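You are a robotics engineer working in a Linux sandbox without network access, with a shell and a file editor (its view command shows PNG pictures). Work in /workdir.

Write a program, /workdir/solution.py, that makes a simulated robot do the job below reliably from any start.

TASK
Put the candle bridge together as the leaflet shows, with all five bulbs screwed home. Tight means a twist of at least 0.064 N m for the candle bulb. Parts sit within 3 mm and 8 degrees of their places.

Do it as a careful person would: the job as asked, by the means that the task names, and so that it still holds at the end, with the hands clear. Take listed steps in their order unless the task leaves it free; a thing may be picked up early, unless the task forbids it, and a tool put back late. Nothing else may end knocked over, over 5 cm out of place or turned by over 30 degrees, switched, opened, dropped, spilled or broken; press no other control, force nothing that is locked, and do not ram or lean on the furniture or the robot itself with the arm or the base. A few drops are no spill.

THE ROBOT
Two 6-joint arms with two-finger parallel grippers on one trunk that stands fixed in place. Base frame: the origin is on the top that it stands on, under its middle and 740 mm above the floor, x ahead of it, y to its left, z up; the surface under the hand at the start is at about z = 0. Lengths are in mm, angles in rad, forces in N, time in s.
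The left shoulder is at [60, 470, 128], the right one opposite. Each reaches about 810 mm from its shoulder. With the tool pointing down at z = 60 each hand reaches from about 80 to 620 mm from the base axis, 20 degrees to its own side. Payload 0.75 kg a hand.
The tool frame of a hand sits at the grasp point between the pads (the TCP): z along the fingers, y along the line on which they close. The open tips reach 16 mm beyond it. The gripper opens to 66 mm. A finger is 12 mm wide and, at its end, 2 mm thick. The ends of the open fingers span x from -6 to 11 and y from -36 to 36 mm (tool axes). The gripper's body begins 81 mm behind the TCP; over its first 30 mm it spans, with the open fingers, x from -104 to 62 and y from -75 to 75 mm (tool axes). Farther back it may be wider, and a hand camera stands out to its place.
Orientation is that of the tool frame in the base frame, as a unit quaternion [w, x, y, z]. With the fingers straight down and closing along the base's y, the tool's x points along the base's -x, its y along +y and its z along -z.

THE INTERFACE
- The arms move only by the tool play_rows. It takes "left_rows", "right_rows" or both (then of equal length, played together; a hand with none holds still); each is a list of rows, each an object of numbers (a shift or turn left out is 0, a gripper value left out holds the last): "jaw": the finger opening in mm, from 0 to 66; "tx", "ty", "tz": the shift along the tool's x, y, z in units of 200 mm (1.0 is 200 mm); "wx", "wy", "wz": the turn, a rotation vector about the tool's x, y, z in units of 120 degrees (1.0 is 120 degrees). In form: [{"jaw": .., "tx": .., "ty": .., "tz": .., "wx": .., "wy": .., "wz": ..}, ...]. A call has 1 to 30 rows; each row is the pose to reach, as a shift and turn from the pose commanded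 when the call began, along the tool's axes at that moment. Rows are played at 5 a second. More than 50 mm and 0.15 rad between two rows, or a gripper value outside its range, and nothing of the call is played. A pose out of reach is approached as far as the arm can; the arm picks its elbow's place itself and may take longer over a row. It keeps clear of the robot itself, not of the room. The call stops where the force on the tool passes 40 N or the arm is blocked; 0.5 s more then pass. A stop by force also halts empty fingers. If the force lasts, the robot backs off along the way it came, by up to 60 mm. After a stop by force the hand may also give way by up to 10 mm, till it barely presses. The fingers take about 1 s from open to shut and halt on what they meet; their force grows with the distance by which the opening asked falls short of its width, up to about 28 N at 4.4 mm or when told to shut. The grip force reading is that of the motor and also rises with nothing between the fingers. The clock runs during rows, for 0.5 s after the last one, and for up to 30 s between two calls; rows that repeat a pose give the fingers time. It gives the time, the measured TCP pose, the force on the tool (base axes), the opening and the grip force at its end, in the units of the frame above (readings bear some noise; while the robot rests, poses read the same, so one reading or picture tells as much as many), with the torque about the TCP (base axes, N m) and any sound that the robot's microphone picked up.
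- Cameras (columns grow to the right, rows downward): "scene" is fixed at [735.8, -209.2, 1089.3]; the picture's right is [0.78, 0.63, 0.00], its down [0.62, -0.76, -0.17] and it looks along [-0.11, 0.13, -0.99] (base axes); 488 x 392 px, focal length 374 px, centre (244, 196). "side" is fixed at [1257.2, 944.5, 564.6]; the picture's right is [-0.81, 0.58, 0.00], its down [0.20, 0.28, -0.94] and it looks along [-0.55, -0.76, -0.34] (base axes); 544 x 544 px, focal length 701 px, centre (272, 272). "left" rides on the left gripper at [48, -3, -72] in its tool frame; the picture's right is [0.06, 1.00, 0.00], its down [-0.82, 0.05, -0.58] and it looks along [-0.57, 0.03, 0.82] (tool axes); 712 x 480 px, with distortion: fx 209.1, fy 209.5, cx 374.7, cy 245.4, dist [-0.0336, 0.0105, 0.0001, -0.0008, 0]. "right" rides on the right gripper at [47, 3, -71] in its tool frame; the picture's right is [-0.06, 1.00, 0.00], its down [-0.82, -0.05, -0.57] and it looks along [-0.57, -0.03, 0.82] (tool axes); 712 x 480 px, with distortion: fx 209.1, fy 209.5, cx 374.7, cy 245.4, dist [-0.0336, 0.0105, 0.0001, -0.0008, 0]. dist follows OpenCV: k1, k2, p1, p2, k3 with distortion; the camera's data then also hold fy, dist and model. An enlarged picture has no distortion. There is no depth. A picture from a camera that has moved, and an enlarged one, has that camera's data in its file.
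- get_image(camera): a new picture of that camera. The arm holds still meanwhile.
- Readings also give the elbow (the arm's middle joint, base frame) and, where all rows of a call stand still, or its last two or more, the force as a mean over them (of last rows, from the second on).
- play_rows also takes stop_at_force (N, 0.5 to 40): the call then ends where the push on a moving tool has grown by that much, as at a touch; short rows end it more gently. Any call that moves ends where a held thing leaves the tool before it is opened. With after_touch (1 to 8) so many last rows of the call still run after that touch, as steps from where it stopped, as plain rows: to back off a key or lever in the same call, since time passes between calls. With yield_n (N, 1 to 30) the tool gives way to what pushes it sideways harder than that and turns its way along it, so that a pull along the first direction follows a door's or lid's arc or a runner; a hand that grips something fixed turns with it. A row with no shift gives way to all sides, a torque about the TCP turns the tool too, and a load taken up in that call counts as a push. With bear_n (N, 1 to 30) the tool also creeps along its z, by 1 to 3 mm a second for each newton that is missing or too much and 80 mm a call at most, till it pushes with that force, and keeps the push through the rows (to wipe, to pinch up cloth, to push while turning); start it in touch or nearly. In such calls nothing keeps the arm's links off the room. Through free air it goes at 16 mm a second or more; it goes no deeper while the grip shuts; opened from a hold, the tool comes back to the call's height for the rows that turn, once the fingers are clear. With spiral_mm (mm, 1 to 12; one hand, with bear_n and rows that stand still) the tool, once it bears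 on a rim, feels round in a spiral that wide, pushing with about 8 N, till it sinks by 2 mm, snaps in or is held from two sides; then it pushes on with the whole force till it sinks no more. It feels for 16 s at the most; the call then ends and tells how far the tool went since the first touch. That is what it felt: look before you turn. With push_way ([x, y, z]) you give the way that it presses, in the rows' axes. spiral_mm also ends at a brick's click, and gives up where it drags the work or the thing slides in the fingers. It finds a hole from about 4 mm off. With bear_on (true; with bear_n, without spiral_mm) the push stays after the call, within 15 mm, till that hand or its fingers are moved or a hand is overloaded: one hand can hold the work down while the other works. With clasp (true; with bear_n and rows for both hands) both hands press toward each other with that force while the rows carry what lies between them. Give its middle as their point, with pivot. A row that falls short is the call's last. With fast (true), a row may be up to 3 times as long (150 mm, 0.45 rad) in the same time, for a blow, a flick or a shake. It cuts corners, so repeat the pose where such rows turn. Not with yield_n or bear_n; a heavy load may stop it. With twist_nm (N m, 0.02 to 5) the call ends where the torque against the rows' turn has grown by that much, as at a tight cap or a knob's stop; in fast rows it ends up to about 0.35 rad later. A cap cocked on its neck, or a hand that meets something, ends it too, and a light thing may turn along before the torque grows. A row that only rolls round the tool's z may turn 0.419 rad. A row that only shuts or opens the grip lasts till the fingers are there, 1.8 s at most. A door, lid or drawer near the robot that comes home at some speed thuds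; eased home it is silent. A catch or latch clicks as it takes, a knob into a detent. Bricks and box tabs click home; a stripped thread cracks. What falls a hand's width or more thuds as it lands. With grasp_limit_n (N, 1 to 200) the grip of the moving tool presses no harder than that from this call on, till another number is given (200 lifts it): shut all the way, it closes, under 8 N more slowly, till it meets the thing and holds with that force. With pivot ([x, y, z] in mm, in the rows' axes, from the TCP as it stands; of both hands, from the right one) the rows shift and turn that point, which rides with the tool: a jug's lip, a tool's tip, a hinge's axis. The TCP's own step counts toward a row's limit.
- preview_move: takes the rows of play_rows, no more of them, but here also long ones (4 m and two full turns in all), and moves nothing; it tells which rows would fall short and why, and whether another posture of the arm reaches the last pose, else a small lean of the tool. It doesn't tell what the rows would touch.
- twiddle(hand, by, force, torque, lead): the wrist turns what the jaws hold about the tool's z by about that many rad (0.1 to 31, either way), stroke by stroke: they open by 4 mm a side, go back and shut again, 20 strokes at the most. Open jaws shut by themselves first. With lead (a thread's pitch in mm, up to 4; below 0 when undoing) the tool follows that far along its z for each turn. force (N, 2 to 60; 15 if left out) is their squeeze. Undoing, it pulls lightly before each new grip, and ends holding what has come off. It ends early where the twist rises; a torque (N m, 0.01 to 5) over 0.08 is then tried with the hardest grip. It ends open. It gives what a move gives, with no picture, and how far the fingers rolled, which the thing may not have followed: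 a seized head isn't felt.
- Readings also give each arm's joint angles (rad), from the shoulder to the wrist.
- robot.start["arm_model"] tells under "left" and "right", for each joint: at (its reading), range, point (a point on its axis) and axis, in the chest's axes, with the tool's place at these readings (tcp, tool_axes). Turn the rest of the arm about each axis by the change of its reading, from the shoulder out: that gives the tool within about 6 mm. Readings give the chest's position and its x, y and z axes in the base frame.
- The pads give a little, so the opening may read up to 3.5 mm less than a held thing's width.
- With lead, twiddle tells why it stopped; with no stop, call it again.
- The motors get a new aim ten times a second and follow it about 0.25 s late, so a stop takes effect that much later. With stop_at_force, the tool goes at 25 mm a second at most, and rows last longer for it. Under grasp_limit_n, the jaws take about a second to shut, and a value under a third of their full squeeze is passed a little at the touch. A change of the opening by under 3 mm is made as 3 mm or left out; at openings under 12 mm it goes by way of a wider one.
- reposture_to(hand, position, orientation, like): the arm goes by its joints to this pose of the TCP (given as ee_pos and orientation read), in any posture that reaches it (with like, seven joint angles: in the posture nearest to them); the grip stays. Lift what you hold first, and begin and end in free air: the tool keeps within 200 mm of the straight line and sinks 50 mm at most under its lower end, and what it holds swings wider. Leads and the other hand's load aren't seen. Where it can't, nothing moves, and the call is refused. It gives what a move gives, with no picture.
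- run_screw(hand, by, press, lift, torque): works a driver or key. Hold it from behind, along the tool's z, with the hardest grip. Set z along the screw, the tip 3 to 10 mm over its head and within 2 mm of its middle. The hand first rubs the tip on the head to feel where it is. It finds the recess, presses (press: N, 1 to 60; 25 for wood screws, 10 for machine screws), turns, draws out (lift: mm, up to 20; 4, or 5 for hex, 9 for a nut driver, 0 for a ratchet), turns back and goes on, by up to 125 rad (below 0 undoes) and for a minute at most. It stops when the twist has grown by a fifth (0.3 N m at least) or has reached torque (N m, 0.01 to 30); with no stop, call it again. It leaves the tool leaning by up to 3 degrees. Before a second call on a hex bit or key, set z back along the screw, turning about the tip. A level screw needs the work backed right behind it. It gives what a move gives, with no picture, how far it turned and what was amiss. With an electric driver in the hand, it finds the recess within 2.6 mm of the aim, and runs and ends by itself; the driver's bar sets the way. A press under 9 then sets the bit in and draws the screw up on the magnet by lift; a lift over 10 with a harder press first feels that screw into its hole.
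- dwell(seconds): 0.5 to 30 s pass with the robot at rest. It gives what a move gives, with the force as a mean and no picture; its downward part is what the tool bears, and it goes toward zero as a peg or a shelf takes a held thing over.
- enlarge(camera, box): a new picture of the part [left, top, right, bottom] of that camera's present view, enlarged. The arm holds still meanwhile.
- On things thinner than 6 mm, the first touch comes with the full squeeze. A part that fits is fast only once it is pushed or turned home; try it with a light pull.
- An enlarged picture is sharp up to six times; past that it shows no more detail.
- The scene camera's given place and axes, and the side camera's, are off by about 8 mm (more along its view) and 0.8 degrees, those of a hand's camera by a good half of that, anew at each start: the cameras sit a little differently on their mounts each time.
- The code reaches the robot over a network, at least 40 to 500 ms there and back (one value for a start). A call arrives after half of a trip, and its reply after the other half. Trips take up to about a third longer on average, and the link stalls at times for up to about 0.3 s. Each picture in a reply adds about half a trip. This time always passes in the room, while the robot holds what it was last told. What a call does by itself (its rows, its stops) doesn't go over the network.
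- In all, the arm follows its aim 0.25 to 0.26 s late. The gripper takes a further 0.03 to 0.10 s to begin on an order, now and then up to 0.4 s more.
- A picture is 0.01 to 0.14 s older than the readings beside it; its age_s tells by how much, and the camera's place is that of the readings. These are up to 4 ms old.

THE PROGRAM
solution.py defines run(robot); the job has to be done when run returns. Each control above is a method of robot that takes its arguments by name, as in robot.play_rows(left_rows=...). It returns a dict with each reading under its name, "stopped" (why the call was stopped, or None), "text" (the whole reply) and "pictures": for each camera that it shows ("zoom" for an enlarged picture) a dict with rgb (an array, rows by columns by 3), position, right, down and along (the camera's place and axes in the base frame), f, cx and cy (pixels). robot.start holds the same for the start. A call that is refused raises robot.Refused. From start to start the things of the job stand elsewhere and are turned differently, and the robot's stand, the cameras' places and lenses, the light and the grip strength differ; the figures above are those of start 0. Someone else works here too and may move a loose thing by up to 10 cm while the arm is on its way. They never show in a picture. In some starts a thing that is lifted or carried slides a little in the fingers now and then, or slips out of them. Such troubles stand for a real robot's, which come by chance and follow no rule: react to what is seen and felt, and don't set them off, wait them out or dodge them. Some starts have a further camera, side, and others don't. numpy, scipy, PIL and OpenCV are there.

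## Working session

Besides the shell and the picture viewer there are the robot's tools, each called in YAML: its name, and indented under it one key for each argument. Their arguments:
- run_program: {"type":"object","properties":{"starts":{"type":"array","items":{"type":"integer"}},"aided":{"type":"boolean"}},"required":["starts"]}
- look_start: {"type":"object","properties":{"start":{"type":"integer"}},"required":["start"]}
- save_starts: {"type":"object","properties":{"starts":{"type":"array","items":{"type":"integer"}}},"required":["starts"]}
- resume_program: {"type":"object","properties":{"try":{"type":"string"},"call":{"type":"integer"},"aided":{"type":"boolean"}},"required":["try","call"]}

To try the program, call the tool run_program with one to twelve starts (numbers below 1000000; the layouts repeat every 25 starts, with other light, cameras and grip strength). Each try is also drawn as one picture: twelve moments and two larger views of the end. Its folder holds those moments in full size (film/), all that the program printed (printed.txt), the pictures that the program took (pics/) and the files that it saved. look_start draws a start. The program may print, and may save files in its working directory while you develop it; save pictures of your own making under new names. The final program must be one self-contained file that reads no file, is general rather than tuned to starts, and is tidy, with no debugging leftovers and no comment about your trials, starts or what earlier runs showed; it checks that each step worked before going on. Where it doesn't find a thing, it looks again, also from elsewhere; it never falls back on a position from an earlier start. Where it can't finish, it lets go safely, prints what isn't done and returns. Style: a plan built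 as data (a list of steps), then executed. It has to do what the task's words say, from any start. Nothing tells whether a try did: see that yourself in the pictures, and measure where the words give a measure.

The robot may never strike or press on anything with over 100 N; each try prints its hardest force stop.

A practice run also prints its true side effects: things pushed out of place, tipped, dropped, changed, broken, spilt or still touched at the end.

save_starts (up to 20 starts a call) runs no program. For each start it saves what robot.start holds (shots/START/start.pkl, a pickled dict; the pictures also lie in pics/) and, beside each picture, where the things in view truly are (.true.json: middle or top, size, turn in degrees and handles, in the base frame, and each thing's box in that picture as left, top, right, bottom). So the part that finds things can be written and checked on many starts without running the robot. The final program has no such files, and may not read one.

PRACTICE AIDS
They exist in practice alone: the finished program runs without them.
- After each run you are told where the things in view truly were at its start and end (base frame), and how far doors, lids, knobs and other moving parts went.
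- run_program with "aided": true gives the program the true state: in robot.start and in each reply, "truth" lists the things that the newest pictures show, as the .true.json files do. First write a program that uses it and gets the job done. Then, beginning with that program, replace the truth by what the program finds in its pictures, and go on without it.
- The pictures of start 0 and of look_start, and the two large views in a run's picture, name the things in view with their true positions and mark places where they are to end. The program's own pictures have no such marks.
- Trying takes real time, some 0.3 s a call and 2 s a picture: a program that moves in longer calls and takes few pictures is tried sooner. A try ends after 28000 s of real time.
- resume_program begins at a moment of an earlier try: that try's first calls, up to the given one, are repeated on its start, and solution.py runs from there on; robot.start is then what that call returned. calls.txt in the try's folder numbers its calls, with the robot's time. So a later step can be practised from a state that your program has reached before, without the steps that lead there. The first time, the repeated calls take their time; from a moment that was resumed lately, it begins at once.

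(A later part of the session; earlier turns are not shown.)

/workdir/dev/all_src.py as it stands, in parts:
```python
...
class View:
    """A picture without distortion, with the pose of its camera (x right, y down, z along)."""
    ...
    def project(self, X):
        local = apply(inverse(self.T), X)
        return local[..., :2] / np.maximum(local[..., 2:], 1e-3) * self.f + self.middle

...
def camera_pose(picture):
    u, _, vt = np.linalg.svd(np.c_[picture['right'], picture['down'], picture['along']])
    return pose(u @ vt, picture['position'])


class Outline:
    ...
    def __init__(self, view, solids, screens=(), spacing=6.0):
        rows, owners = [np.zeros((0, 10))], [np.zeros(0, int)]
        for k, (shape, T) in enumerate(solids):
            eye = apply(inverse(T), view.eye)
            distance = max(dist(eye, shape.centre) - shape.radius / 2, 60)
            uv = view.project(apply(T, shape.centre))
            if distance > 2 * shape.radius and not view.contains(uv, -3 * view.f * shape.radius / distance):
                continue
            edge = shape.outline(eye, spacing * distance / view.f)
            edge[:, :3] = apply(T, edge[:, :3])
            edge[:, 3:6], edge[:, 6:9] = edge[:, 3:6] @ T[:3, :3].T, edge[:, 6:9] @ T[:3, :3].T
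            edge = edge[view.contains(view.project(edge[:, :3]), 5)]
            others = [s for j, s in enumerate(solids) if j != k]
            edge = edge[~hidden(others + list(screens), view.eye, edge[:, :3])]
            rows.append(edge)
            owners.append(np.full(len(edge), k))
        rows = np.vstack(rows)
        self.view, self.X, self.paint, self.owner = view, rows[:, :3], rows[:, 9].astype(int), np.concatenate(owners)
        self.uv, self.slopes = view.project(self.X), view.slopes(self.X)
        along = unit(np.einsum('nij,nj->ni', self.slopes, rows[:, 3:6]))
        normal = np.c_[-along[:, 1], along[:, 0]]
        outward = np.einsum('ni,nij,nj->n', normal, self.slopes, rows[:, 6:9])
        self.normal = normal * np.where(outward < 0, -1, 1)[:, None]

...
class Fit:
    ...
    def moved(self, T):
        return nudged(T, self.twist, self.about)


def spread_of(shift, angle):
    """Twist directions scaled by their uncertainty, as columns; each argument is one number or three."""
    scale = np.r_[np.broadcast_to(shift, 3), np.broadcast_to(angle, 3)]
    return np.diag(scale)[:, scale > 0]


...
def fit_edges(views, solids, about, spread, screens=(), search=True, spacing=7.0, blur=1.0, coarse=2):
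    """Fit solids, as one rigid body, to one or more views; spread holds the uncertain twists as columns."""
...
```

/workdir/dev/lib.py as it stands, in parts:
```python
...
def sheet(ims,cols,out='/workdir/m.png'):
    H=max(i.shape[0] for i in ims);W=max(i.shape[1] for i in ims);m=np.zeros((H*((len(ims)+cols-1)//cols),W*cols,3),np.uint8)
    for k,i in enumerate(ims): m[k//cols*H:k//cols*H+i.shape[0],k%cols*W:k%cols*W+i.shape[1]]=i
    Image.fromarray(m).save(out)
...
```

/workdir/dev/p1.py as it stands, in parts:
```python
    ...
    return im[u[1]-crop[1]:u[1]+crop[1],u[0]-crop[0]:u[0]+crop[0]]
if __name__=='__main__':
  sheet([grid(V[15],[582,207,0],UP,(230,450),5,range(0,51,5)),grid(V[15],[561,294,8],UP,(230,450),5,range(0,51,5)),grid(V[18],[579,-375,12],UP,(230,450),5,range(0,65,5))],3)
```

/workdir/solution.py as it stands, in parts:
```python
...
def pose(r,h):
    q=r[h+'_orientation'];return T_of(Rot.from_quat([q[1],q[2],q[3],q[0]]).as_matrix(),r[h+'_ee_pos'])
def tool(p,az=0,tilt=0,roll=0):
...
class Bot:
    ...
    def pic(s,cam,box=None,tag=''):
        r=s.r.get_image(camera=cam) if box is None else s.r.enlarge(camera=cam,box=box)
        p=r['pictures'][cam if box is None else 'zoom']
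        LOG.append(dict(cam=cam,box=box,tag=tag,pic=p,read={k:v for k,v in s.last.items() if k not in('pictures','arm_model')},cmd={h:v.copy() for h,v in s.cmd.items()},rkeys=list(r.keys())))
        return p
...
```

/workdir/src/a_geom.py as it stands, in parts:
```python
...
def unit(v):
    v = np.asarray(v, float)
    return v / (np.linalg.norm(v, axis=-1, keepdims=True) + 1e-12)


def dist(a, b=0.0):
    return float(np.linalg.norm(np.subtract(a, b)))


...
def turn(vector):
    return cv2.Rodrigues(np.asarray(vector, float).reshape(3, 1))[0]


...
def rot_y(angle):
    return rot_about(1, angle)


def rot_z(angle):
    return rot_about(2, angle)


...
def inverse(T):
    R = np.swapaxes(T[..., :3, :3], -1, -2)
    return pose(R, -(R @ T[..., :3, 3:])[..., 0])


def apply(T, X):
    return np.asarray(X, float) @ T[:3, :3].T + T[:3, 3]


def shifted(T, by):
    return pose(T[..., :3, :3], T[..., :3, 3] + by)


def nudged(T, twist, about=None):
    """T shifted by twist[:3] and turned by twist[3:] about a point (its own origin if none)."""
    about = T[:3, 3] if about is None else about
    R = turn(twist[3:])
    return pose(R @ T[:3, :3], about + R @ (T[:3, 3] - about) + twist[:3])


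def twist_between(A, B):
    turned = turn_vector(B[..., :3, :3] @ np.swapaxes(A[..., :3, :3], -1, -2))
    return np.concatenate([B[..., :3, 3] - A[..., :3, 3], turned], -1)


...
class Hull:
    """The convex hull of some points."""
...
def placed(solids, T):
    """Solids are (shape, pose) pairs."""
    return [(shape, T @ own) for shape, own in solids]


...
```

```bash
cd /workdir; cat > src/d_arm.py <<'EOF'


# ---------------------------------------------------------------- the arms

UPPER_ARM, ELBOW_OFFSET, FOREARM, HAND = 305.85, 0.19596, 300.0, 199.7
JOINT_LOW = np.array([-2.6, -1.2, 0.42, -2.9, 0.25, -2.95])
JOINT_HIGH = np.array([2.6, 1.17, 2.9, 2.9, 2.13, 2.95])
# A joint comes to rest SAG beyond its command, less PLAY in the direction that it last moved.
SAG = np.array([0.0, 8.5, 9.5, 0.0, -0.5, 0.0]) / 1000
PLAY = np.array([4.4, 10.0, 6.3, 1.5, 2.0, 6.5]) / 1000
# What may be amiss in an arm: joint zeros, the camera's shift and turn on its mount, the foot's shift and tilt.
AMISS = np.array([0.02, 0.012, 0.012] + [0.025] * 3 + [3.5] * 3 + [0.006] * 3 + [20, 20, 3] + [0.005] * 2)
POSE_NOISE = np.diag([0.25] * 3 + [0.0008] * 3) ** 2
WIDE_OPEN = 66.0


def chain(q):
    """Elbow, wrist and tool pose for joint angles (... x 6), reckoned from the shoulder."""
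    waist = rot_z(q[..., 0])
    elbow = (waist @ rot_y(q[..., 1] + ELBOW_OFFSET))[..., 2] * UPPER_ARM
    forearm = waist @ rot_y(q[..., 1] + q[..., 2])
    wrist = elbow + forearm[..., 2] * FOREARM
    R = forearm @ rot_z(q[..., 3]) @ rot_y(q[..., 4]) @ rot_z(q[..., 5])
    return elbow, wrist, pose(R, wrist + R[..., 2] * HAND)


def unchain(T):
    """Joint angles for tool poses (... x 4 x 4) reckoned from the shoulder; the arm is stretched if too short."""
    x, y, z = np.moveaxis(T[..., :3, 3] - T[..., :3, 2] * HAND, -1, 0)
    bend = np.arccos(np.clip((x * x + y * y + z * z - UPPER_ARM ** 2 - FOREARM ** 2) / (2 * UPPER_ARM * FOREARM), -1, 1))
    lean = np.arctan2(np.hypot(x, y), z) - np.arctan2(FOREARM * np.sin(bend), UPPER_ARM + FOREARM * np.cos(bend))
    waist = np.arctan2(y, x)
    M = np.swapaxes(rot_z(waist) @ rot_y(lean + bend), -1, -2) @ T[..., :3, :3]
    return np.stack([waist, lean - ELBOW_OFFSET, bend + ELBOW_OFFSET, np.arctan2(M[..., 1, 2], M[..., 0, 2]),
                     np.arccos(np.clip(M[..., 2, 2], -1, 1)), np.arctan2(M[..., 2, 1], -M[..., 2, 0])], -1)


def within_limits(q):
    return ((q > JOINT_LOW) & (q < JOINT_HIGH)).all(-1)


def tool_axes(bearing, tilt, roll):
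    """A tool that points down, tilted towards a bearing; with no roll its camera is on the near, lower side."""
    return rot_z(bearing) @ rot_y(np.pi - np.asarray(tilt)) @ rot_z(roll)


def paced(path, step=32.0, swing=0.12):
    """A joint path cut anew into rows that start and end gently."""
    fine = np.vstack([np.linspace(a, b, 12, endpoint=False) for a, b in zip(path, path[1:])] + [path[-1:]])
    T = chain(fine)[2]
    moves = twist_between(T[:-1], T[1:])
    effort = np.max([np.linalg.norm(moves[:, :3], axis=1) / step, np.linalg.norm(moves[:, 3:], axis=1) / swing,
                     np.abs(np.diff(fine, axis=0)).max(1) / 0.14], 0)
    done = np.r_[0, np.cumsum(effort + 1e-9)]
    if done[-1] < 2:
        marks = np.linspace(0, done[-1], int(done[-1] * 2) + 2)[1:]
    else:
        marks = np.r_[np.linspace(0.4, done[-1] - 0.7, int(done[-1] - 1.1) + 2), done[-1] - 0.2, done[-1]]
    return np.stack([np.interp(marks, done, fine[:, j]) for j in range(6)], 1)


class Arm:
    """One arm with its camera. Poses are true ones: the arm learns from pictures what is amiss in its readings."""

    def __init__(self, robot, side):
        self.robot, self.side = robot, side
        self.outward = 1.0 if side == 'left' else -1.0
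        self.shoulder = np.array([60.0, 470 * self.outward, 128.0])
        self.read(robot.start)
        picture = robot.start['pictures'][side]
        self.read_mount = inverse(shifted(chain(self.q)[2], self.shoulder)) @ camera_pose(picture)
        self.focal, self.middle = picture['f'], np.array([picture['cx'], picture['cy']])
        self.size = np.array(picture['rgb'].shape[1::-1], float)
        self.balance = np.ones(3)
        self.command = self.q - SAG * 0.6
        self.jaw, self.held = WIDE_OPEN, None
        self.sightings, self.amiss, self.doubt = [], np.zeros(len(AMISS)), np.eye(len(AMISS))
        self.zeros, self.mount, self.foot = self.build(self.amiss)

    def read(self, reply):
        w, x, y, z = reply[self.side + '_orientation']
        R = Rotation.from_quat([x, y, z, w]).as_matrix()
        self.q = unchain(pose(R, np.array(reply[self.side + '_ee_pos']) - self.shoulder))
        self.opening, self.reply = reply[self.side + '_opening'], reply

    def build(self, amiss):
        e = amiss * AMISS
        return e[:6], nudged(self.read_mount, e[6:12]), pose(turn([e[15], e[16], 0]), self.shoulder + e[12:15])

    def tool_at(self, q):
        return self.foot @ chain(q + self.zeros)[2]

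    def joints_for(self, T):
        return unchain(inverse(self.foot) @ T) - self.zeros

    @property
    def tool(self):
        return self.tool_at(self.q)

    @property
    def camera(self):
        return self.tool @ self.mount

    def camera_slopes(self, q):
        """The camera's poses at some joint angles, and their twists with each thing amiss (N x 6 x 17)."""
        cameras = self.tool_at(q) @ self.mount
        slopes = []
        for change in 0.01 * np.eye(len(AMISS)):
            zeros, mount, foot = self.build(self.amiss + change)
            slopes.append(twist_between(cameras, foot @ chain(q + zeros)[2] @ mount) / 0.01)
        return cameras, np.stack(slopes, -1)

    def learn(self, camera, cov):
        """Take in where the camera truly is at the present joint angles."""
        self.sightings.append((self.q, camera, np.linalg.inv(2 * cov + POSE_NOISE)))
        q, seen, weights = (np.array(column) for column in zip(*self.sightings))
        trust = np.ones(len(q))
        for _ in range(3):
            cameras, A = self.camera_slopes(q)
            misses = twist_between(cameras, seen)
            WA = weights @ A * trust[:, None, None]
            self.doubt = np.linalg.inv(np.einsum('nik,nil->kl', A, WA) + np.eye(len(AMISS)))
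            step = self.doubt @ (np.einsum('nik,ni->k', WA, misses) - self.amiss)
            misses -= A @ step
            trust = 1 / (1 + (np.einsum('ni,nij,nj->n', misses, weights, misses) / 25) ** 2)
            self.amiss = self.amiss + step
            self.zeros, self.mount, self.foot = self.build(self.amiss)

    def camera_spread(self):
        """The twists, as columns, by which the camera may be off its reckoned pose."""
        A = self.camera_slopes(self.q[None])[1][0]
        return np.linalg.cholesky(A @ self.doubt @ A.T + 4 * POSE_NOISE)

    def look(self, zoom, at=None):
        """A view from the hand's camera, enlarged about a point; by default about the middle of its upper half."""
        centre = self.middle * (1, 0.5)
        if at is not None:
            local = apply(inverse(self.camera), at)
            centre = self.middle + self.focal * local[:2] / max(local[2], 1.0)
        corner = np.clip(centre - self.size / zoom / 2, 0, self.size - self.size / zoom)
        box = [int(round(x)) for x in (*corner, *(corner + self.size / zoom))]
        picture = self.robot.enlarge(camera=self.side, box=box)['pictures']['zoom']
        self.q = unchain(shifted(camera_pose(picture) @ inverse(self.read_mount), -self.shoulder))
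        return View(picture, self.camera, self.balance)

    def send(self, commands, **options):
        """Play commanded joint angles as rows; says whether all of them were played."""
        for first in range(0, len(commands), 30):
            part = commands[first:first + 30]
            steps = twist_between(pose(), inverse(chain(self.command)[2]) @ chain(part)[2])
            steps /= [200] * 3 + [120 * DEG] * 3
            rows = [dict(zip(('tx', 'ty', 'tz', 'wx', 'wy', 'wz'), map(float, s)), jaw=self.jaw) for s in steps]
            self.read(self.robot.play_rows(**{self.side + '_rows': rows}, **options))
            self.command = part[-1]
            if self.reply['stopped']:
                self.command = self.q - SAG
                return False
        return True

    def play(self, rows, touching=False, **options):
        """Go through joint angles, leading each joint by its play; in free air the command is then reckoned anew."""
        commands, rest, command = [], self.q, self.command
        for q in rows:
            moving = np.abs(q - rest) > 0.0004
            command = np.where(moving, q - SAG + PLAY * np.sign(q - rest), command)
            rest = np.where(moving, q, rest)
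            commands.append(command)
        far = np.abs(rows[-1] - self.q) > 0.05
        through = self.send(np.array(commands), **options)
        if through and not touching:
            self.command = self.command + np.where(far, 0.6, 0.4) * (self.q - rest)
        return through

    def follow(self, path, step=32.0, **options):
        return self.play(paced(np.vstack([self.q, path]), step), **options)

    def line(self, start, end):
        """Joint angles along a straight way between two tool poses."""
        twist = twist_between(start, end)
        n = int(max(dist(twist[:3]) / 12, dist(twist[3:]) / 0.08)) + 1
        return self.joints_for(np.array([nudged(start, twist * k / n) for k in range(1, n + 1)]))

    def slide(self, T, step=20.0, **options):
        return self.follow(self.line(self.tool, T), step, **options)

    def settle(self, T, tolerance=(1.0, 1.0, 1.5), point=(0, 0, 0), tries=6):
        """Bring a point of the tool to where it is at the pose T; gives the miss."""
        miss = apply(self.tool, point) - apply(T, point)
        for _ in range(tries):
            if dist(miss / tolerance) < 1 and dist(twist_between(self.tool, T)[3:]) < 0.02:
                break
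            self.slide(T)
            miss = apply(self.tool, point) - apply(T, point)
        return miss

    def grip(self, jaw, force=200, rows=1):
        self.jaw = float(np.clip(jaw, 0, WIDE_OPEN))
        self.send(np.tile(self.command, (rows, 1)), grasp_limit_n=force)
        return self.opening
EOF
cat > dev/build.py <<'EOF'
import sys,glob,os
"""build.py [experiment.py] -> solution.py"""
files=sorted(glob.glob('/workdir/src/*.py'))
s=''.join(open(f).read() for f in files)
for f in sys.argv[1:]: s+='\n\n'+open(f).read()
compile(s,'solution.py','exec')
open('/workdir/solution.py','w').write(s);print(len(s.splitlines()),'lines')
EOF
cat > dev/xbase.py <<'EOF'
import pickle, time
np.set_printoptions(precision=2,suppress=True,linewidth=170)
LOG=[]
def keep(tag,view,arm=None,**kw):
    LOG.append(dict(tag=tag,pic=dict(rgb=np.clip(view.rgb,0,255).astype(np.uint8),f=view.f,cx=view.middle[0]+.5,cy=view.middle[1]+.5),T=view.T.copy(),tool=None if arm is None else arm.tool,opening=None if arm is None else arm.opening,side=None if arm is None else arm.side,**kw))
def save(): pickle.dump(LOG,open('log.pkl','wb'))
def rough_fingers(T,w):
    return [(Hull([(x,s*(w/2+y),z) for x,y,z in [(-8,-1,17),(13,-1,17),(-8,4,17),(13,4,17),(-25,-1,-75),(25,-1,-75),(-25,55,-70),(25,55,-70),(-20,60,-45),(22,60,-45)]]),T) for s in(-1,1)]
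def radial(a,p,tilt=0,roll=0,daz=0):
    return pose(tool_axes(np.arctan2(p[1]-a.shoulder[1],p[0]-a.shoulder[0])+daz*DEG,tilt*DEG,roll*DEG),p)
def jgo(a,T):
    q=a.joints_for(T)
    if not within_limits(q): print('LIMIT',q);return False
    a.follow(q[None]);return True
def sight(a,B,zoom=2,at=None,extra=(),verbose=True):
    v=a.look(zoom,at);T0=v.T.copy()
    f=fit_edges([v],B,v.eye.copy(),a.camera_spread()*1.2,rough_fingers(a.tool,a.opening)+list(extra))
    v.T=inverse(f.moved(pose()))@v.T
    f=fit_edges([v],B,v.eye.copy(),spread_of(4,.02),rough_fingers(v.T@inverse(a.mount),a.opening)+list(extra),search=False)
    v.T=inverse(f.moved(pose()))@v.T;d=twist_between(T0,v.T)
    if f.found>.5: a.learn(v.T,f.cov)
    if verbose: print('sight',a.side,'%.2f'%f.found,f.count,d[:3],d[3:]/DEG)
    return v
def xcal(a,Tb):
    B=placed(BRIDGE,Tb);s=a.outward
    for (x,y,z),tilt,roll,daz in (((-20,150,230),10,0,0),((0,110,230),25,70,0),((-10,60,240),35,170*s*0+150,0),((10,180,200),20,-80,-50*s),((-40,120,220),35,-20,45*s),((0,100,220),15,-150,0),((-20,200,170),45,0,-20*s)):
        if jgo(a,radial(a,apply(Tb,(x,y*s,z)),tilt,roll,daz)):
            keep('cal',sight(a,B,1.6),a)
    print((a.amiss*AMISS*([1000]*6+[1]*3+[1000]*3+[1]*3+[1000]*2)).round(1));print((np.sqrt(np.diag(a.doubt))*AMISS*([1000]*6+[1]*3+[1000]*3+[1]*3+[1000]*2)).round(1))
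def truth_bridge(robot):
    t=[t for t in robot.start['truth'] if t['name']=='candle bridge'][0]
    return pose(rot_z((t['yaw']-90)*DEG),(t['centre'][0],t['centre'][1],0))
def fixed_look(robot,cam,T,at,zoom):
    p=robot.start['pictures'][cam];size=np.array(p['rgb'].shape[1::-1],float);l=apply(inverse(T),at);c=np.array([p['cx'],p['cy']])+p['f']*l[:2]/l[2]
    c=np.clip(c-size/zoom/2,0,size-size/zoom)
    return View(robot.enlarge(camera=cam,box=[int(round(x)) for x in (*c,*(c+size/zoom))])['pictures']['zoom'],T)
EOF
cat > dev/x1.py <<'EOF'
def run(robot):
    L,R=Arm(robot,'left'),Arm(robot,'right');Tb=truth_bridge(robot);B=placed(BRIDGE,Tb)
    for a in (L,R): jgo(a,radial(a,(300,600*a.outward,260)))
    Ts=camera_pose(robot.start['pictures']['side'])
    for k in range(2):
        v=fixed_look(robot,'side',Ts,(460,0,60),2.6)
        f=fit_edges([v],B,v.eye.copy(),spread_of(8,.015));Ts=inverse(f.moved(pose()))@Ts;print(f.found,f.twist)
    xcal(L,Tb)
    # gripper from the side camera
    for p,bearing,tilt,roll,jaw,zs in (((520,330,70),38,20,0,30,(3,6)),((520,330,70),38,20,90,30,(3,6)),((520,330,70),38,20,-90,66,(3,)),((520,330,70),38,20,-130,0,(3,6)),((560,380,100),0,65,0,30,(3,)),((560,380,100),10,65,150,30,(3,))):
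        T=pose(tool_axes(bearing*DEG,tilt*DEG,roll*DEG),p);L.jaw=float(jaw)
        jgo(L,shifted(T,(0,0,90)));jgo(L,shifted(T,(0,0,25)));print(L.settle(shifted(T,(0,0,25))),L.opening)
        for z in zs: keep('side',fixed_look(robot,'side',Ts,apply(L.tool,(0,0,-70 if z==3 else -25)),z),L)
        keep('own',L.look(2,L.tool[:3,3]),L)
        jgo(L,shifted(T,(0,0,90)))
    L.jaw=60.
    # close-ups: post top, tree hole, bulb, tree
    def closeup(a,X,bearing,tilt,roll,d,zoom,tag):
        Rm=tool_axes(bearing*DEG,tilt*DEG,roll*DEG);T=pose(Rm,np.array(X)-Rm@[8,0,d])
        if jgo(a,shifted(T,(0,0,60))) and jgo(a,T):
            keep(tag+'w',sight(a,B,1.5,X),a);keep(tag,a.look(zoom,X),a);jgo(a,shifted(T,(0,0,60)))
    jgo(L,radial(L,(450,250,230)))
    closeup(L,(440,165,109),-40,0,0,30,6,'post');closeup(L,(440,165,109),-40,45,0,30,6,'post')
    closeup(L,(491,125,21),-50,10,60,85,6,'hole')
    jgo(L,radial(L,(450,300,200)))
    closeup(L,(642,209,9),-24,25,80,55,4,'bulb');closeup(L,(532,209,9),-24,10,80,60,4,'tree')
    jgo(L,radial(L,(450,300,200)));jgo(L,radial(L,(300,600,260)))
    xcal(R,Tb);jgo(R,radial(R,(400,-300,200)))
    closeup(R,(309,-228,6),40,0,0,40,4,'cup');closeup(R,(309,-228,6),70,30,0,50,4,'cup');closeup(R,(314,-366,50),20,10,0,40,4,'sleeve')
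    save()
EOF
python3 dev/build.py dev/xbase.py dev/x1.py
```

```text
799 lines
```

run_program:
  starts: [0]
  aided: true

```text
start 0: the program ran to its end; ended at 257 s after 122 calls; force stops 0; side effects: none; picture: runs/010_start0/film.png
truly, at the start (base frame, mm): candle bridge middle [460.0, 0.0, 79.0], turned 90.0 degrees; drip cup middle [662.0, -250.0, 15.0], turned 31.0 degrees; candle sleeve middle [343.0, -444.0, 10.0], turned 150.0 degrees; drip cup middle [584.0, -248.0, 14.0], turned 147.0 degrees; candle sleeve middle [579.0, -375.0, 42.0], turned 90.0 degrees; drip cup middle [515.0, -300.0, 18.0], turned 90.0 degrees; candle sleeve middle [480.0, -230.0, 28.0], turned -3.0 degrees; drip cup middle [423.0, -284.0, 18.0], turned -152.0 degrees; candle sleeve middle [423.0, -350.0, 42.0], turned 176.0 degrees; drip cup middle [309.0, -228.0, 6.0], turned -8.0 degrees; candle sleeve middle [314.0, -366.0, 30.0], turned 178.0 degrees; wooden tree middle [582.0, 207.0, 24.0], turned 65.0 degrees; wooden tree middle [561.0, 294.0, 32.0], turned 88.0 degrees; wooden tree middle [532.0, 209.0, 9.0], turned -2.0 degrees; wooden tree middle [601.0, 244.0, 24.0], turned -101.0 degrees; candle bulb middle [642.0, 209.0, 9.0], turned 1.0 degrees
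truly, at the end (base frame, mm): candle bridge middle [460.0, 0.0, 79.0], turned 90.0 degrees; drip cup middle [662.0, -250.0, 15.0], turned 31.0 degrees; candle sleeve middle [343.0, -444.0, 10.0], turned 150.0 degrees; drip cup middle [584.0, -248.0, 14.0], turned 147.0 degrees; candle sleeve middle [579.0, -375.0, 42.0], turned 90.0 degrees; drip cup middle [515.0, -300.0, 18.0], turned 90.0 degrees; candle sleeve middle [480.0, -230.0, 28.0], turned -3.0 degrees; drip cup middle [423.0, -284.0, 18.0], turned -152.0 degrees; candle sleeve middle [423.0, -350.0, 42.0], turned 176.0 degrees; drip cup middle [309.0, -228.0, 6.0], turned -8.0 degrees; candle sleeve middle [314.0, -366.0, 30.0], turned 178.0 degrees; wooden tree middle [582.0, 207.0, 24.0], turned 65.0 degrees; wooden tree middle [561.0, 294.0, 32.0], turned 88.0 degrees; wooden tree middle [532.0, 209.0, 9.0], turned -2.0 degrees; wooden tree middle [601.0, 244.0, 24.0], turned -101.0 degrees; candle bulb middle [642.0, 209.0, 9.0], turned 1.0 degrees
0.7429390462358797 [ 3.2   2.41  2.44 -0.01  0.    0.01]
0.7505537156096277 [-0.11 -0.22  0.55  0.   -0.   -0.  ]
sight left 0.73 619 [-2.05  0.38  0.87] [-2.72  1.3   1.86]
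sight left 0.79 574 [-0.19  0.59 -0.37] [ 0.17  0.37 -0.17]
sight left 0.80 604 [-0.61 -0.76  0.09] [ 0.29 -0.08  0.13]
sight left 0.79 649 [ 0.37 -0.44  0.03] [0.01 0.01 0.07]
sight left 0.73 424 [-1.04 -0.61 -0.55] [ 0.08 -0.14  0.13]
sight left 0.77 476 [-0.03 -0.65  0.28] [ 0.1  -0.08  0.01]
sight left 0.76 675 [ 0.65 -0.22  0.52] [-0.03 -0.06 -0.03]
[ 13.3   2.7   1.1 -39.9  -8.5 -24.8   0.7   0.2  -2.2   7.9  -7.3  -1.5  -2.    0.8  -1.2  -1.   -3.3]
[1.5 3.2 2.2 1.  1.1 6.  0.2 0.3 0.5 0.5 0.5 5.8 0.8 0.7 0.8 2.  2.2]
[0.39 0.34 0.58] 30.0
[ 0.2  -0.04 -0.81] 30.0
[0.68 0.05 0.85] 65.9
[ 0.49 -0.25  0.16] 0.0
[0.82 0.01 0.27] 30.0
[-0.15 -0.3  -0.33] 30.0
sight left 0.79 398 [ 0.52 -0.15  0.34] [0.1  0.09 0.1 ]
sight left 0.73 711 [-1.14  0.44 -2.92] [-0.08 -0.9  -0.04]
sight left 0.76 651 [-0.05  0.25 -0.22] [-0.03 -0.07 -0.03]
sight left 0.00 0 [0. 0. 0.] [0. 0. 0.]
sight left 0.80 194 [-5.26  0.96 -2.39] [-0.88 -2.34  0.14]
sight right 0.74 521 [ 1.24 -1.35 -2.65] [-1.82  0.79  1.04]
sight right 0.78 694 [1.96 1.6  0.6 ] [-0.15 -0.12 -0.08]
sight right 0.80 580 [ 0.05 -1.14 -0.63] [0.13 0.07 0.05]
sight right 0.80 774 [-1.33 -0.18  0.39] [ 0.31 -0.24 -0.06]
sight right 0.74 622 [ 0.43 -0.69 -0.31] [ 0.05 -0.11  0.05]
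sight right 0.73 734 [ 0.2  -0.33 -0.03] [0.   0.02 0.  ]
sight right 0.78 708 [ 0.41  0.09 -0.21] [ 0.13  0.12 -0.04]
[  1.3   5.4  10.   -5.   18.8 -16.7   0.8   2.3   1.2   2.1   0.   -1.3   5.4  -0.6   0.6  -1.7  -8.5]
[1.5 3.2 2.3 1.1 1.1 6.  0.2 0.3 0.5 0.5 0.5 5.8 0.9 0.7 0.7 2.  2.2]
sight right 0.64 90 [  2.49   3.48 -13.02] [-0.25 -3.51 -0.85]
sight right 0.70 419 [10.89  5.07 -5.25] [ 0.52 -0.68  1.01]
sight right 0.32 25 [ 0.43 -0.15 -3.7 ] [ 0.47 -0.37  0.68]
```

```bash
cd /workdir/dev; cat > v1.py <<'EOF'
from lib import *
L=pickle.load(open('../runs/010_start0/log.pkl','rb'))
def gridded(e,scale=1.0,gamma=.55):
    v=View(e['pic'],e['T']);im=(255*(v.rgb/255)**gamma).astype(np.uint8);im=cv2.resize(im,None,fx=scale,fy=scale,interpolation=cv2.INTER_CUBIC)
    T=e['tool'];d=T[:3,:3].T@unit(T[:3,3]-v.eye);k=0 if abs(d[1])>abs(d[0]) else 1
    for z in range(-200,21,20):
        for u in range(-120,81,20):
            X=np.zeros(3);X[k]=u;X[2]=z;p=((v.project(apply(T,X))+.5)*scale).astype(int);cv2.circle(im,tuple(p),2,(255,0,255) if u and z else (0,255,0),-1)
    cv2.putText(im,'%s %.0f'%(d.round(2),e['opening']),(4,14),0,.5,(255,255,0),1)
    return im
if __name__=='__main__':
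    S=[e for e in L if e['tag']=='side'];sheet([gridded(e) for e in S],3)
EOF
python3 v1.py
```

```text
(no output)
```

View /workdir/m.png

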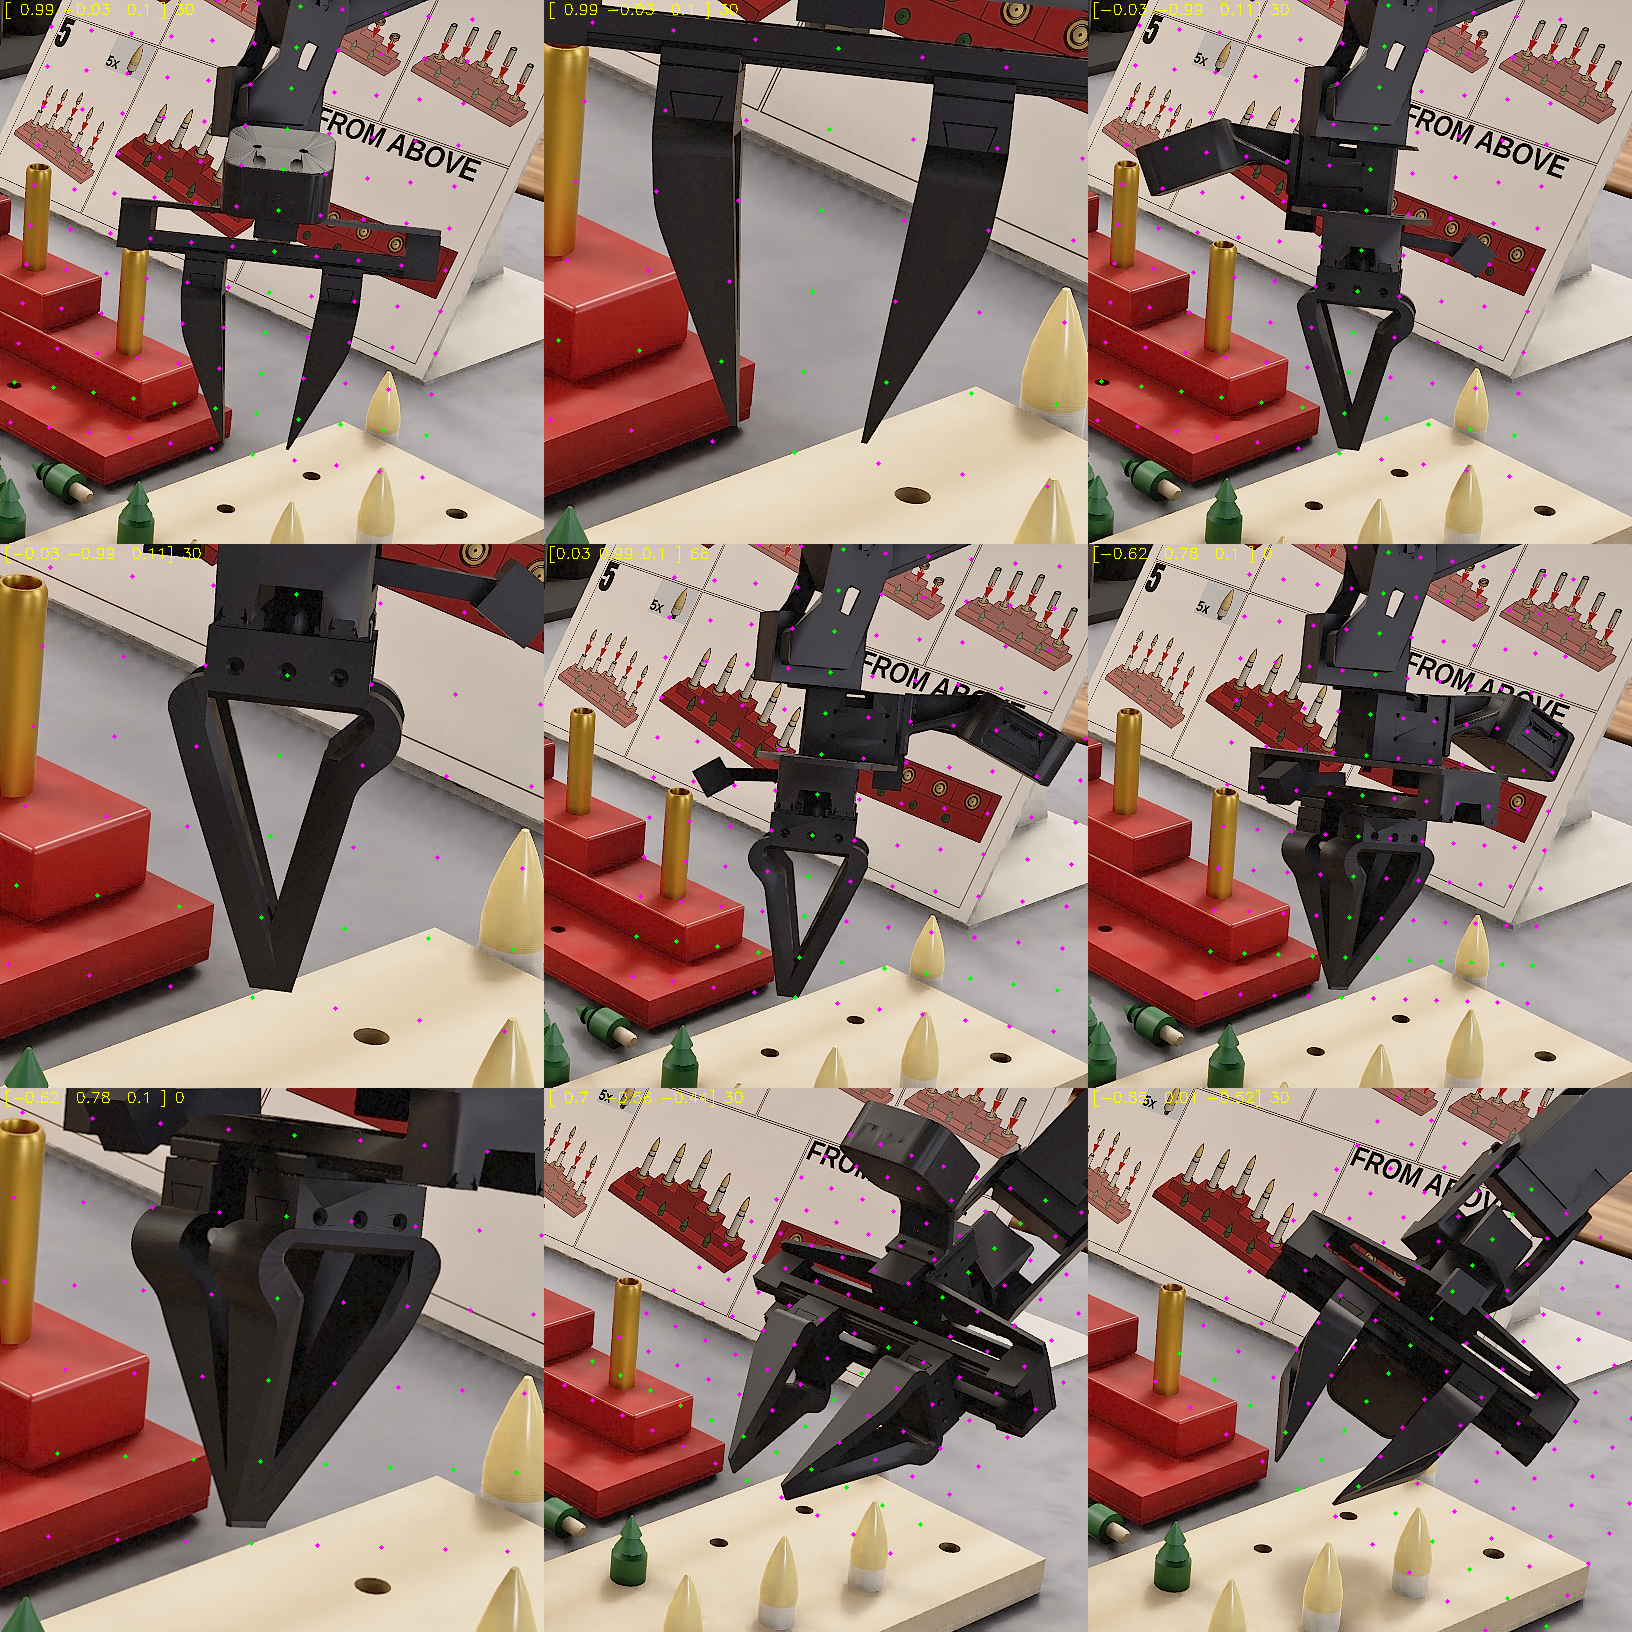

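```bash
cd /workdir/dev; cat > v2.py <<'EOF'
from lib import *
L=pickle.load(open('../runs/010_start0/log.pkl','rb'));S=[e for e in L if e['tag']=='side']
def rect(e,k,depth,us,zs,s,step=10):
    v=View(e['pic'],e['T']);u,z=np.meshgrid(np.arange(us[0],us[1],1/s),np.arange(zs[0],zs[1],1/s));X=np.zeros(u.shape+(3,));X[...,k]=u;X[...,1-k]=depth;X[...,2]=z
    im=cv2.remap((255*(v.rgb/255)**.55).astype(np.uint8),v.project(apply(e['tool'],X)).astype(np.float32),None,cv2.INTER_CUBIC)
    for a in range(-200,200,step):
        for b in range(-200,200,step): cv2.circle(im,(int((a-us[0])*s),int((b-zs[0])*s)),1,(0,255,255) if a and b else (0,255,0),-1)
        if a%20==0:
            cv2.putText(im,str(a),(int((a-us[0])*s)-8,10),0,.4,(0,0,255),1);cv2.putText(im,str(a),(0,int((a-zs[0])*s)+4),0,.4,(0,0,255),1)
    return im
a=[rect(S[1],1,0,(-50,50),(-80,25),8,5),rect(S[3],0,20,(-50,50),(-80,25),8,5)]
b=[rect(S[0],1,0,(-100,100),(-190,20),4),rect(S[2],0,0,(-120,80),(-190,20),4)]
sheet(a+b,2)
EOF
python3 v2.py
```

```text
(no output)
```

View /workdir/m.png

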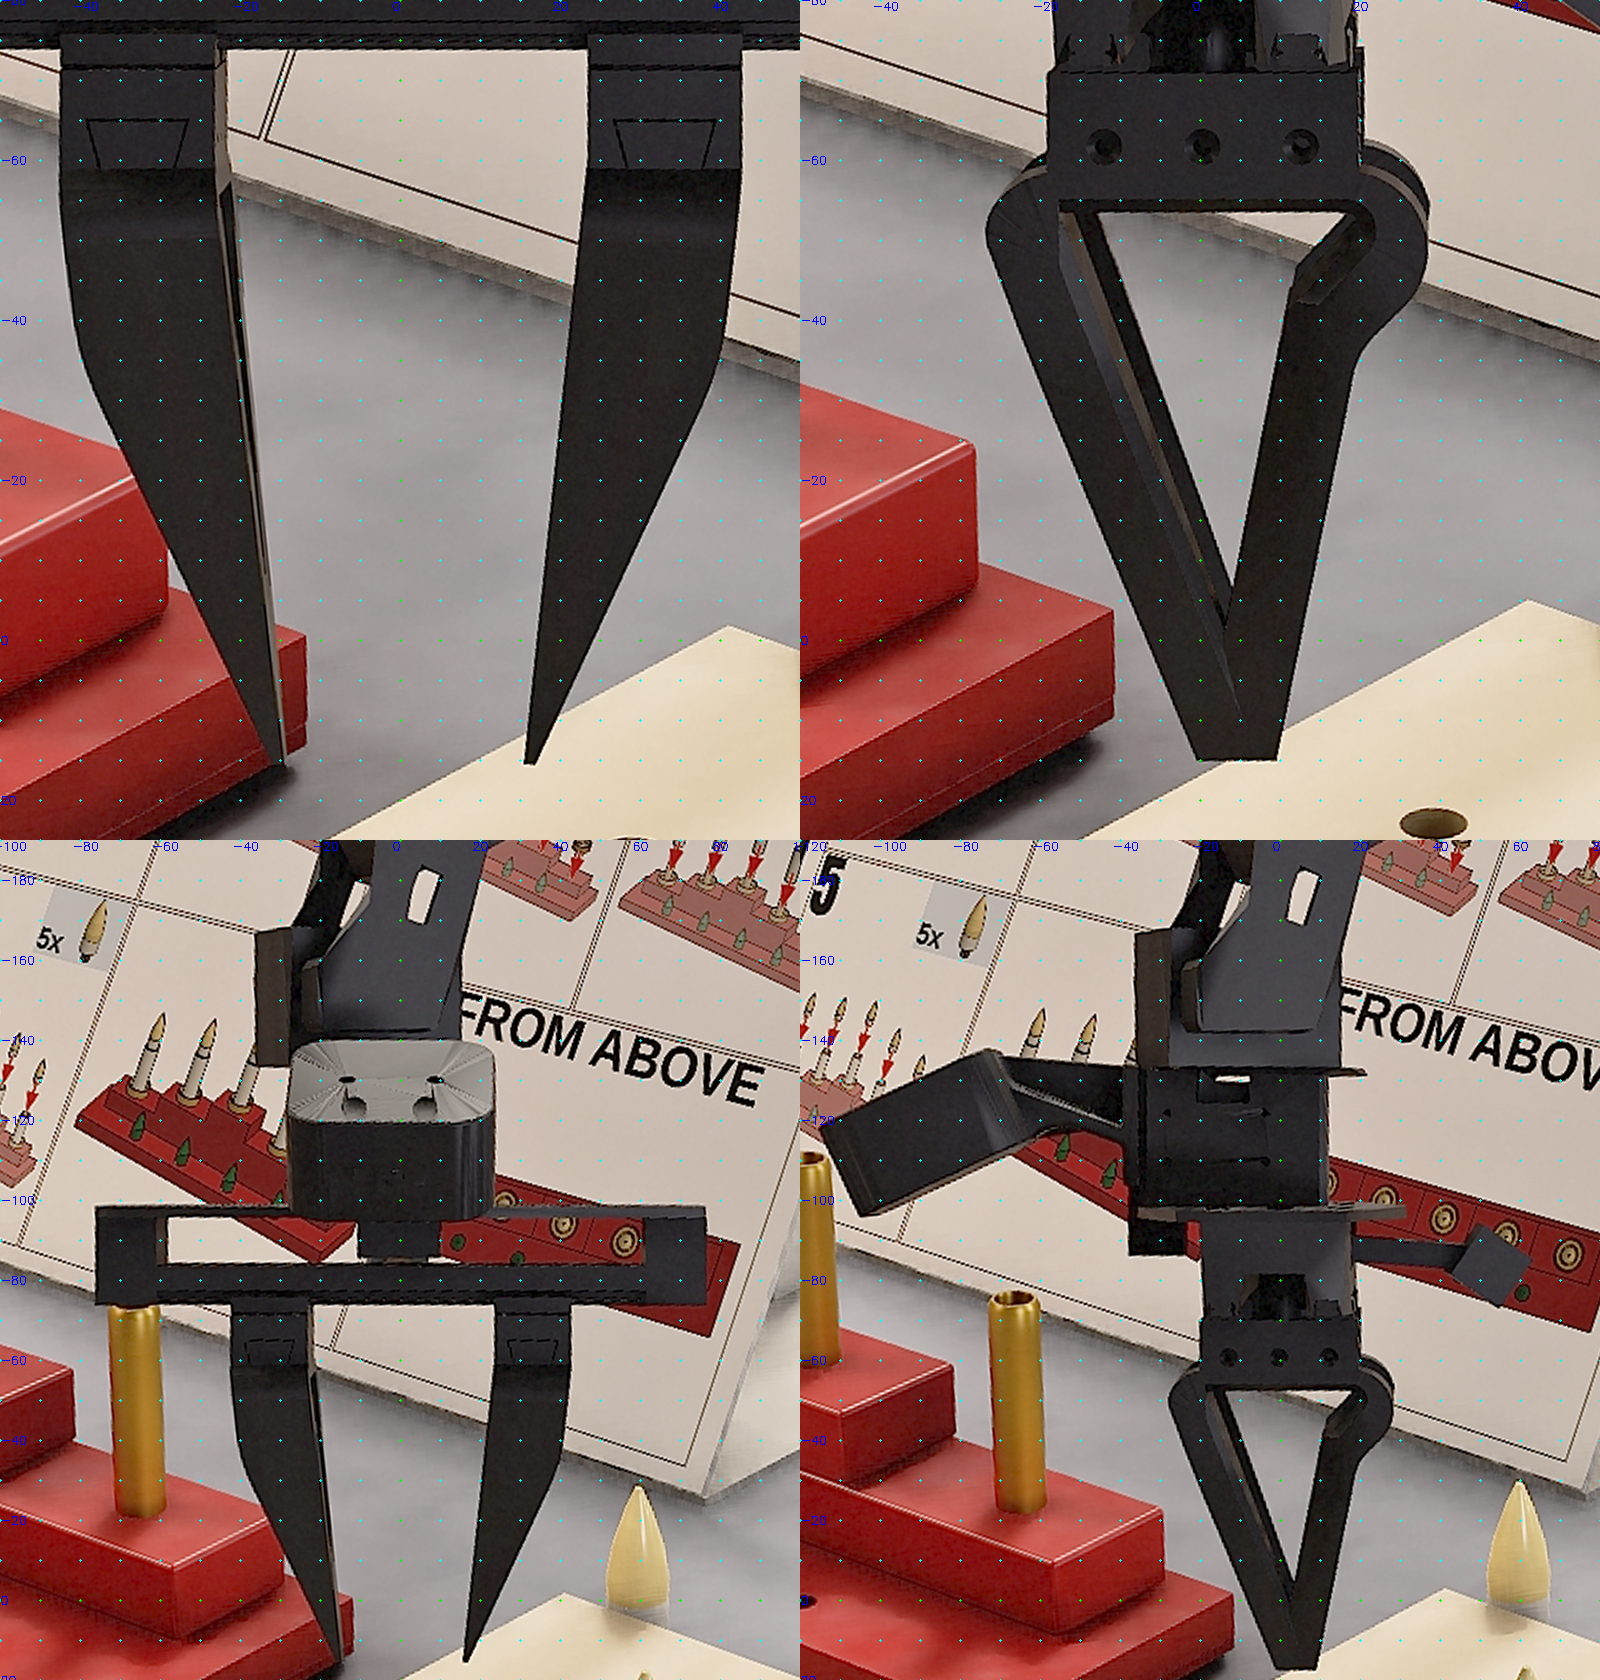

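```bash
cd /workdir/dev; cat > v3.py <<'EOF'
from lib import *
L=pickle.load(open('../runs/010_start0/log.pkl','rb'))
S=[e for e in L if e['tag'] in('post','hole','bulb','tree','cup','sleeve')]+[e for e in L if e['tag']=='own'][:1]
sheet([cv2.resize(e['pic']['rgb'],None,fx=.9,fy=.9) for e in S],3)
EOF
python3 v3.py
```

```text
(no output)
```

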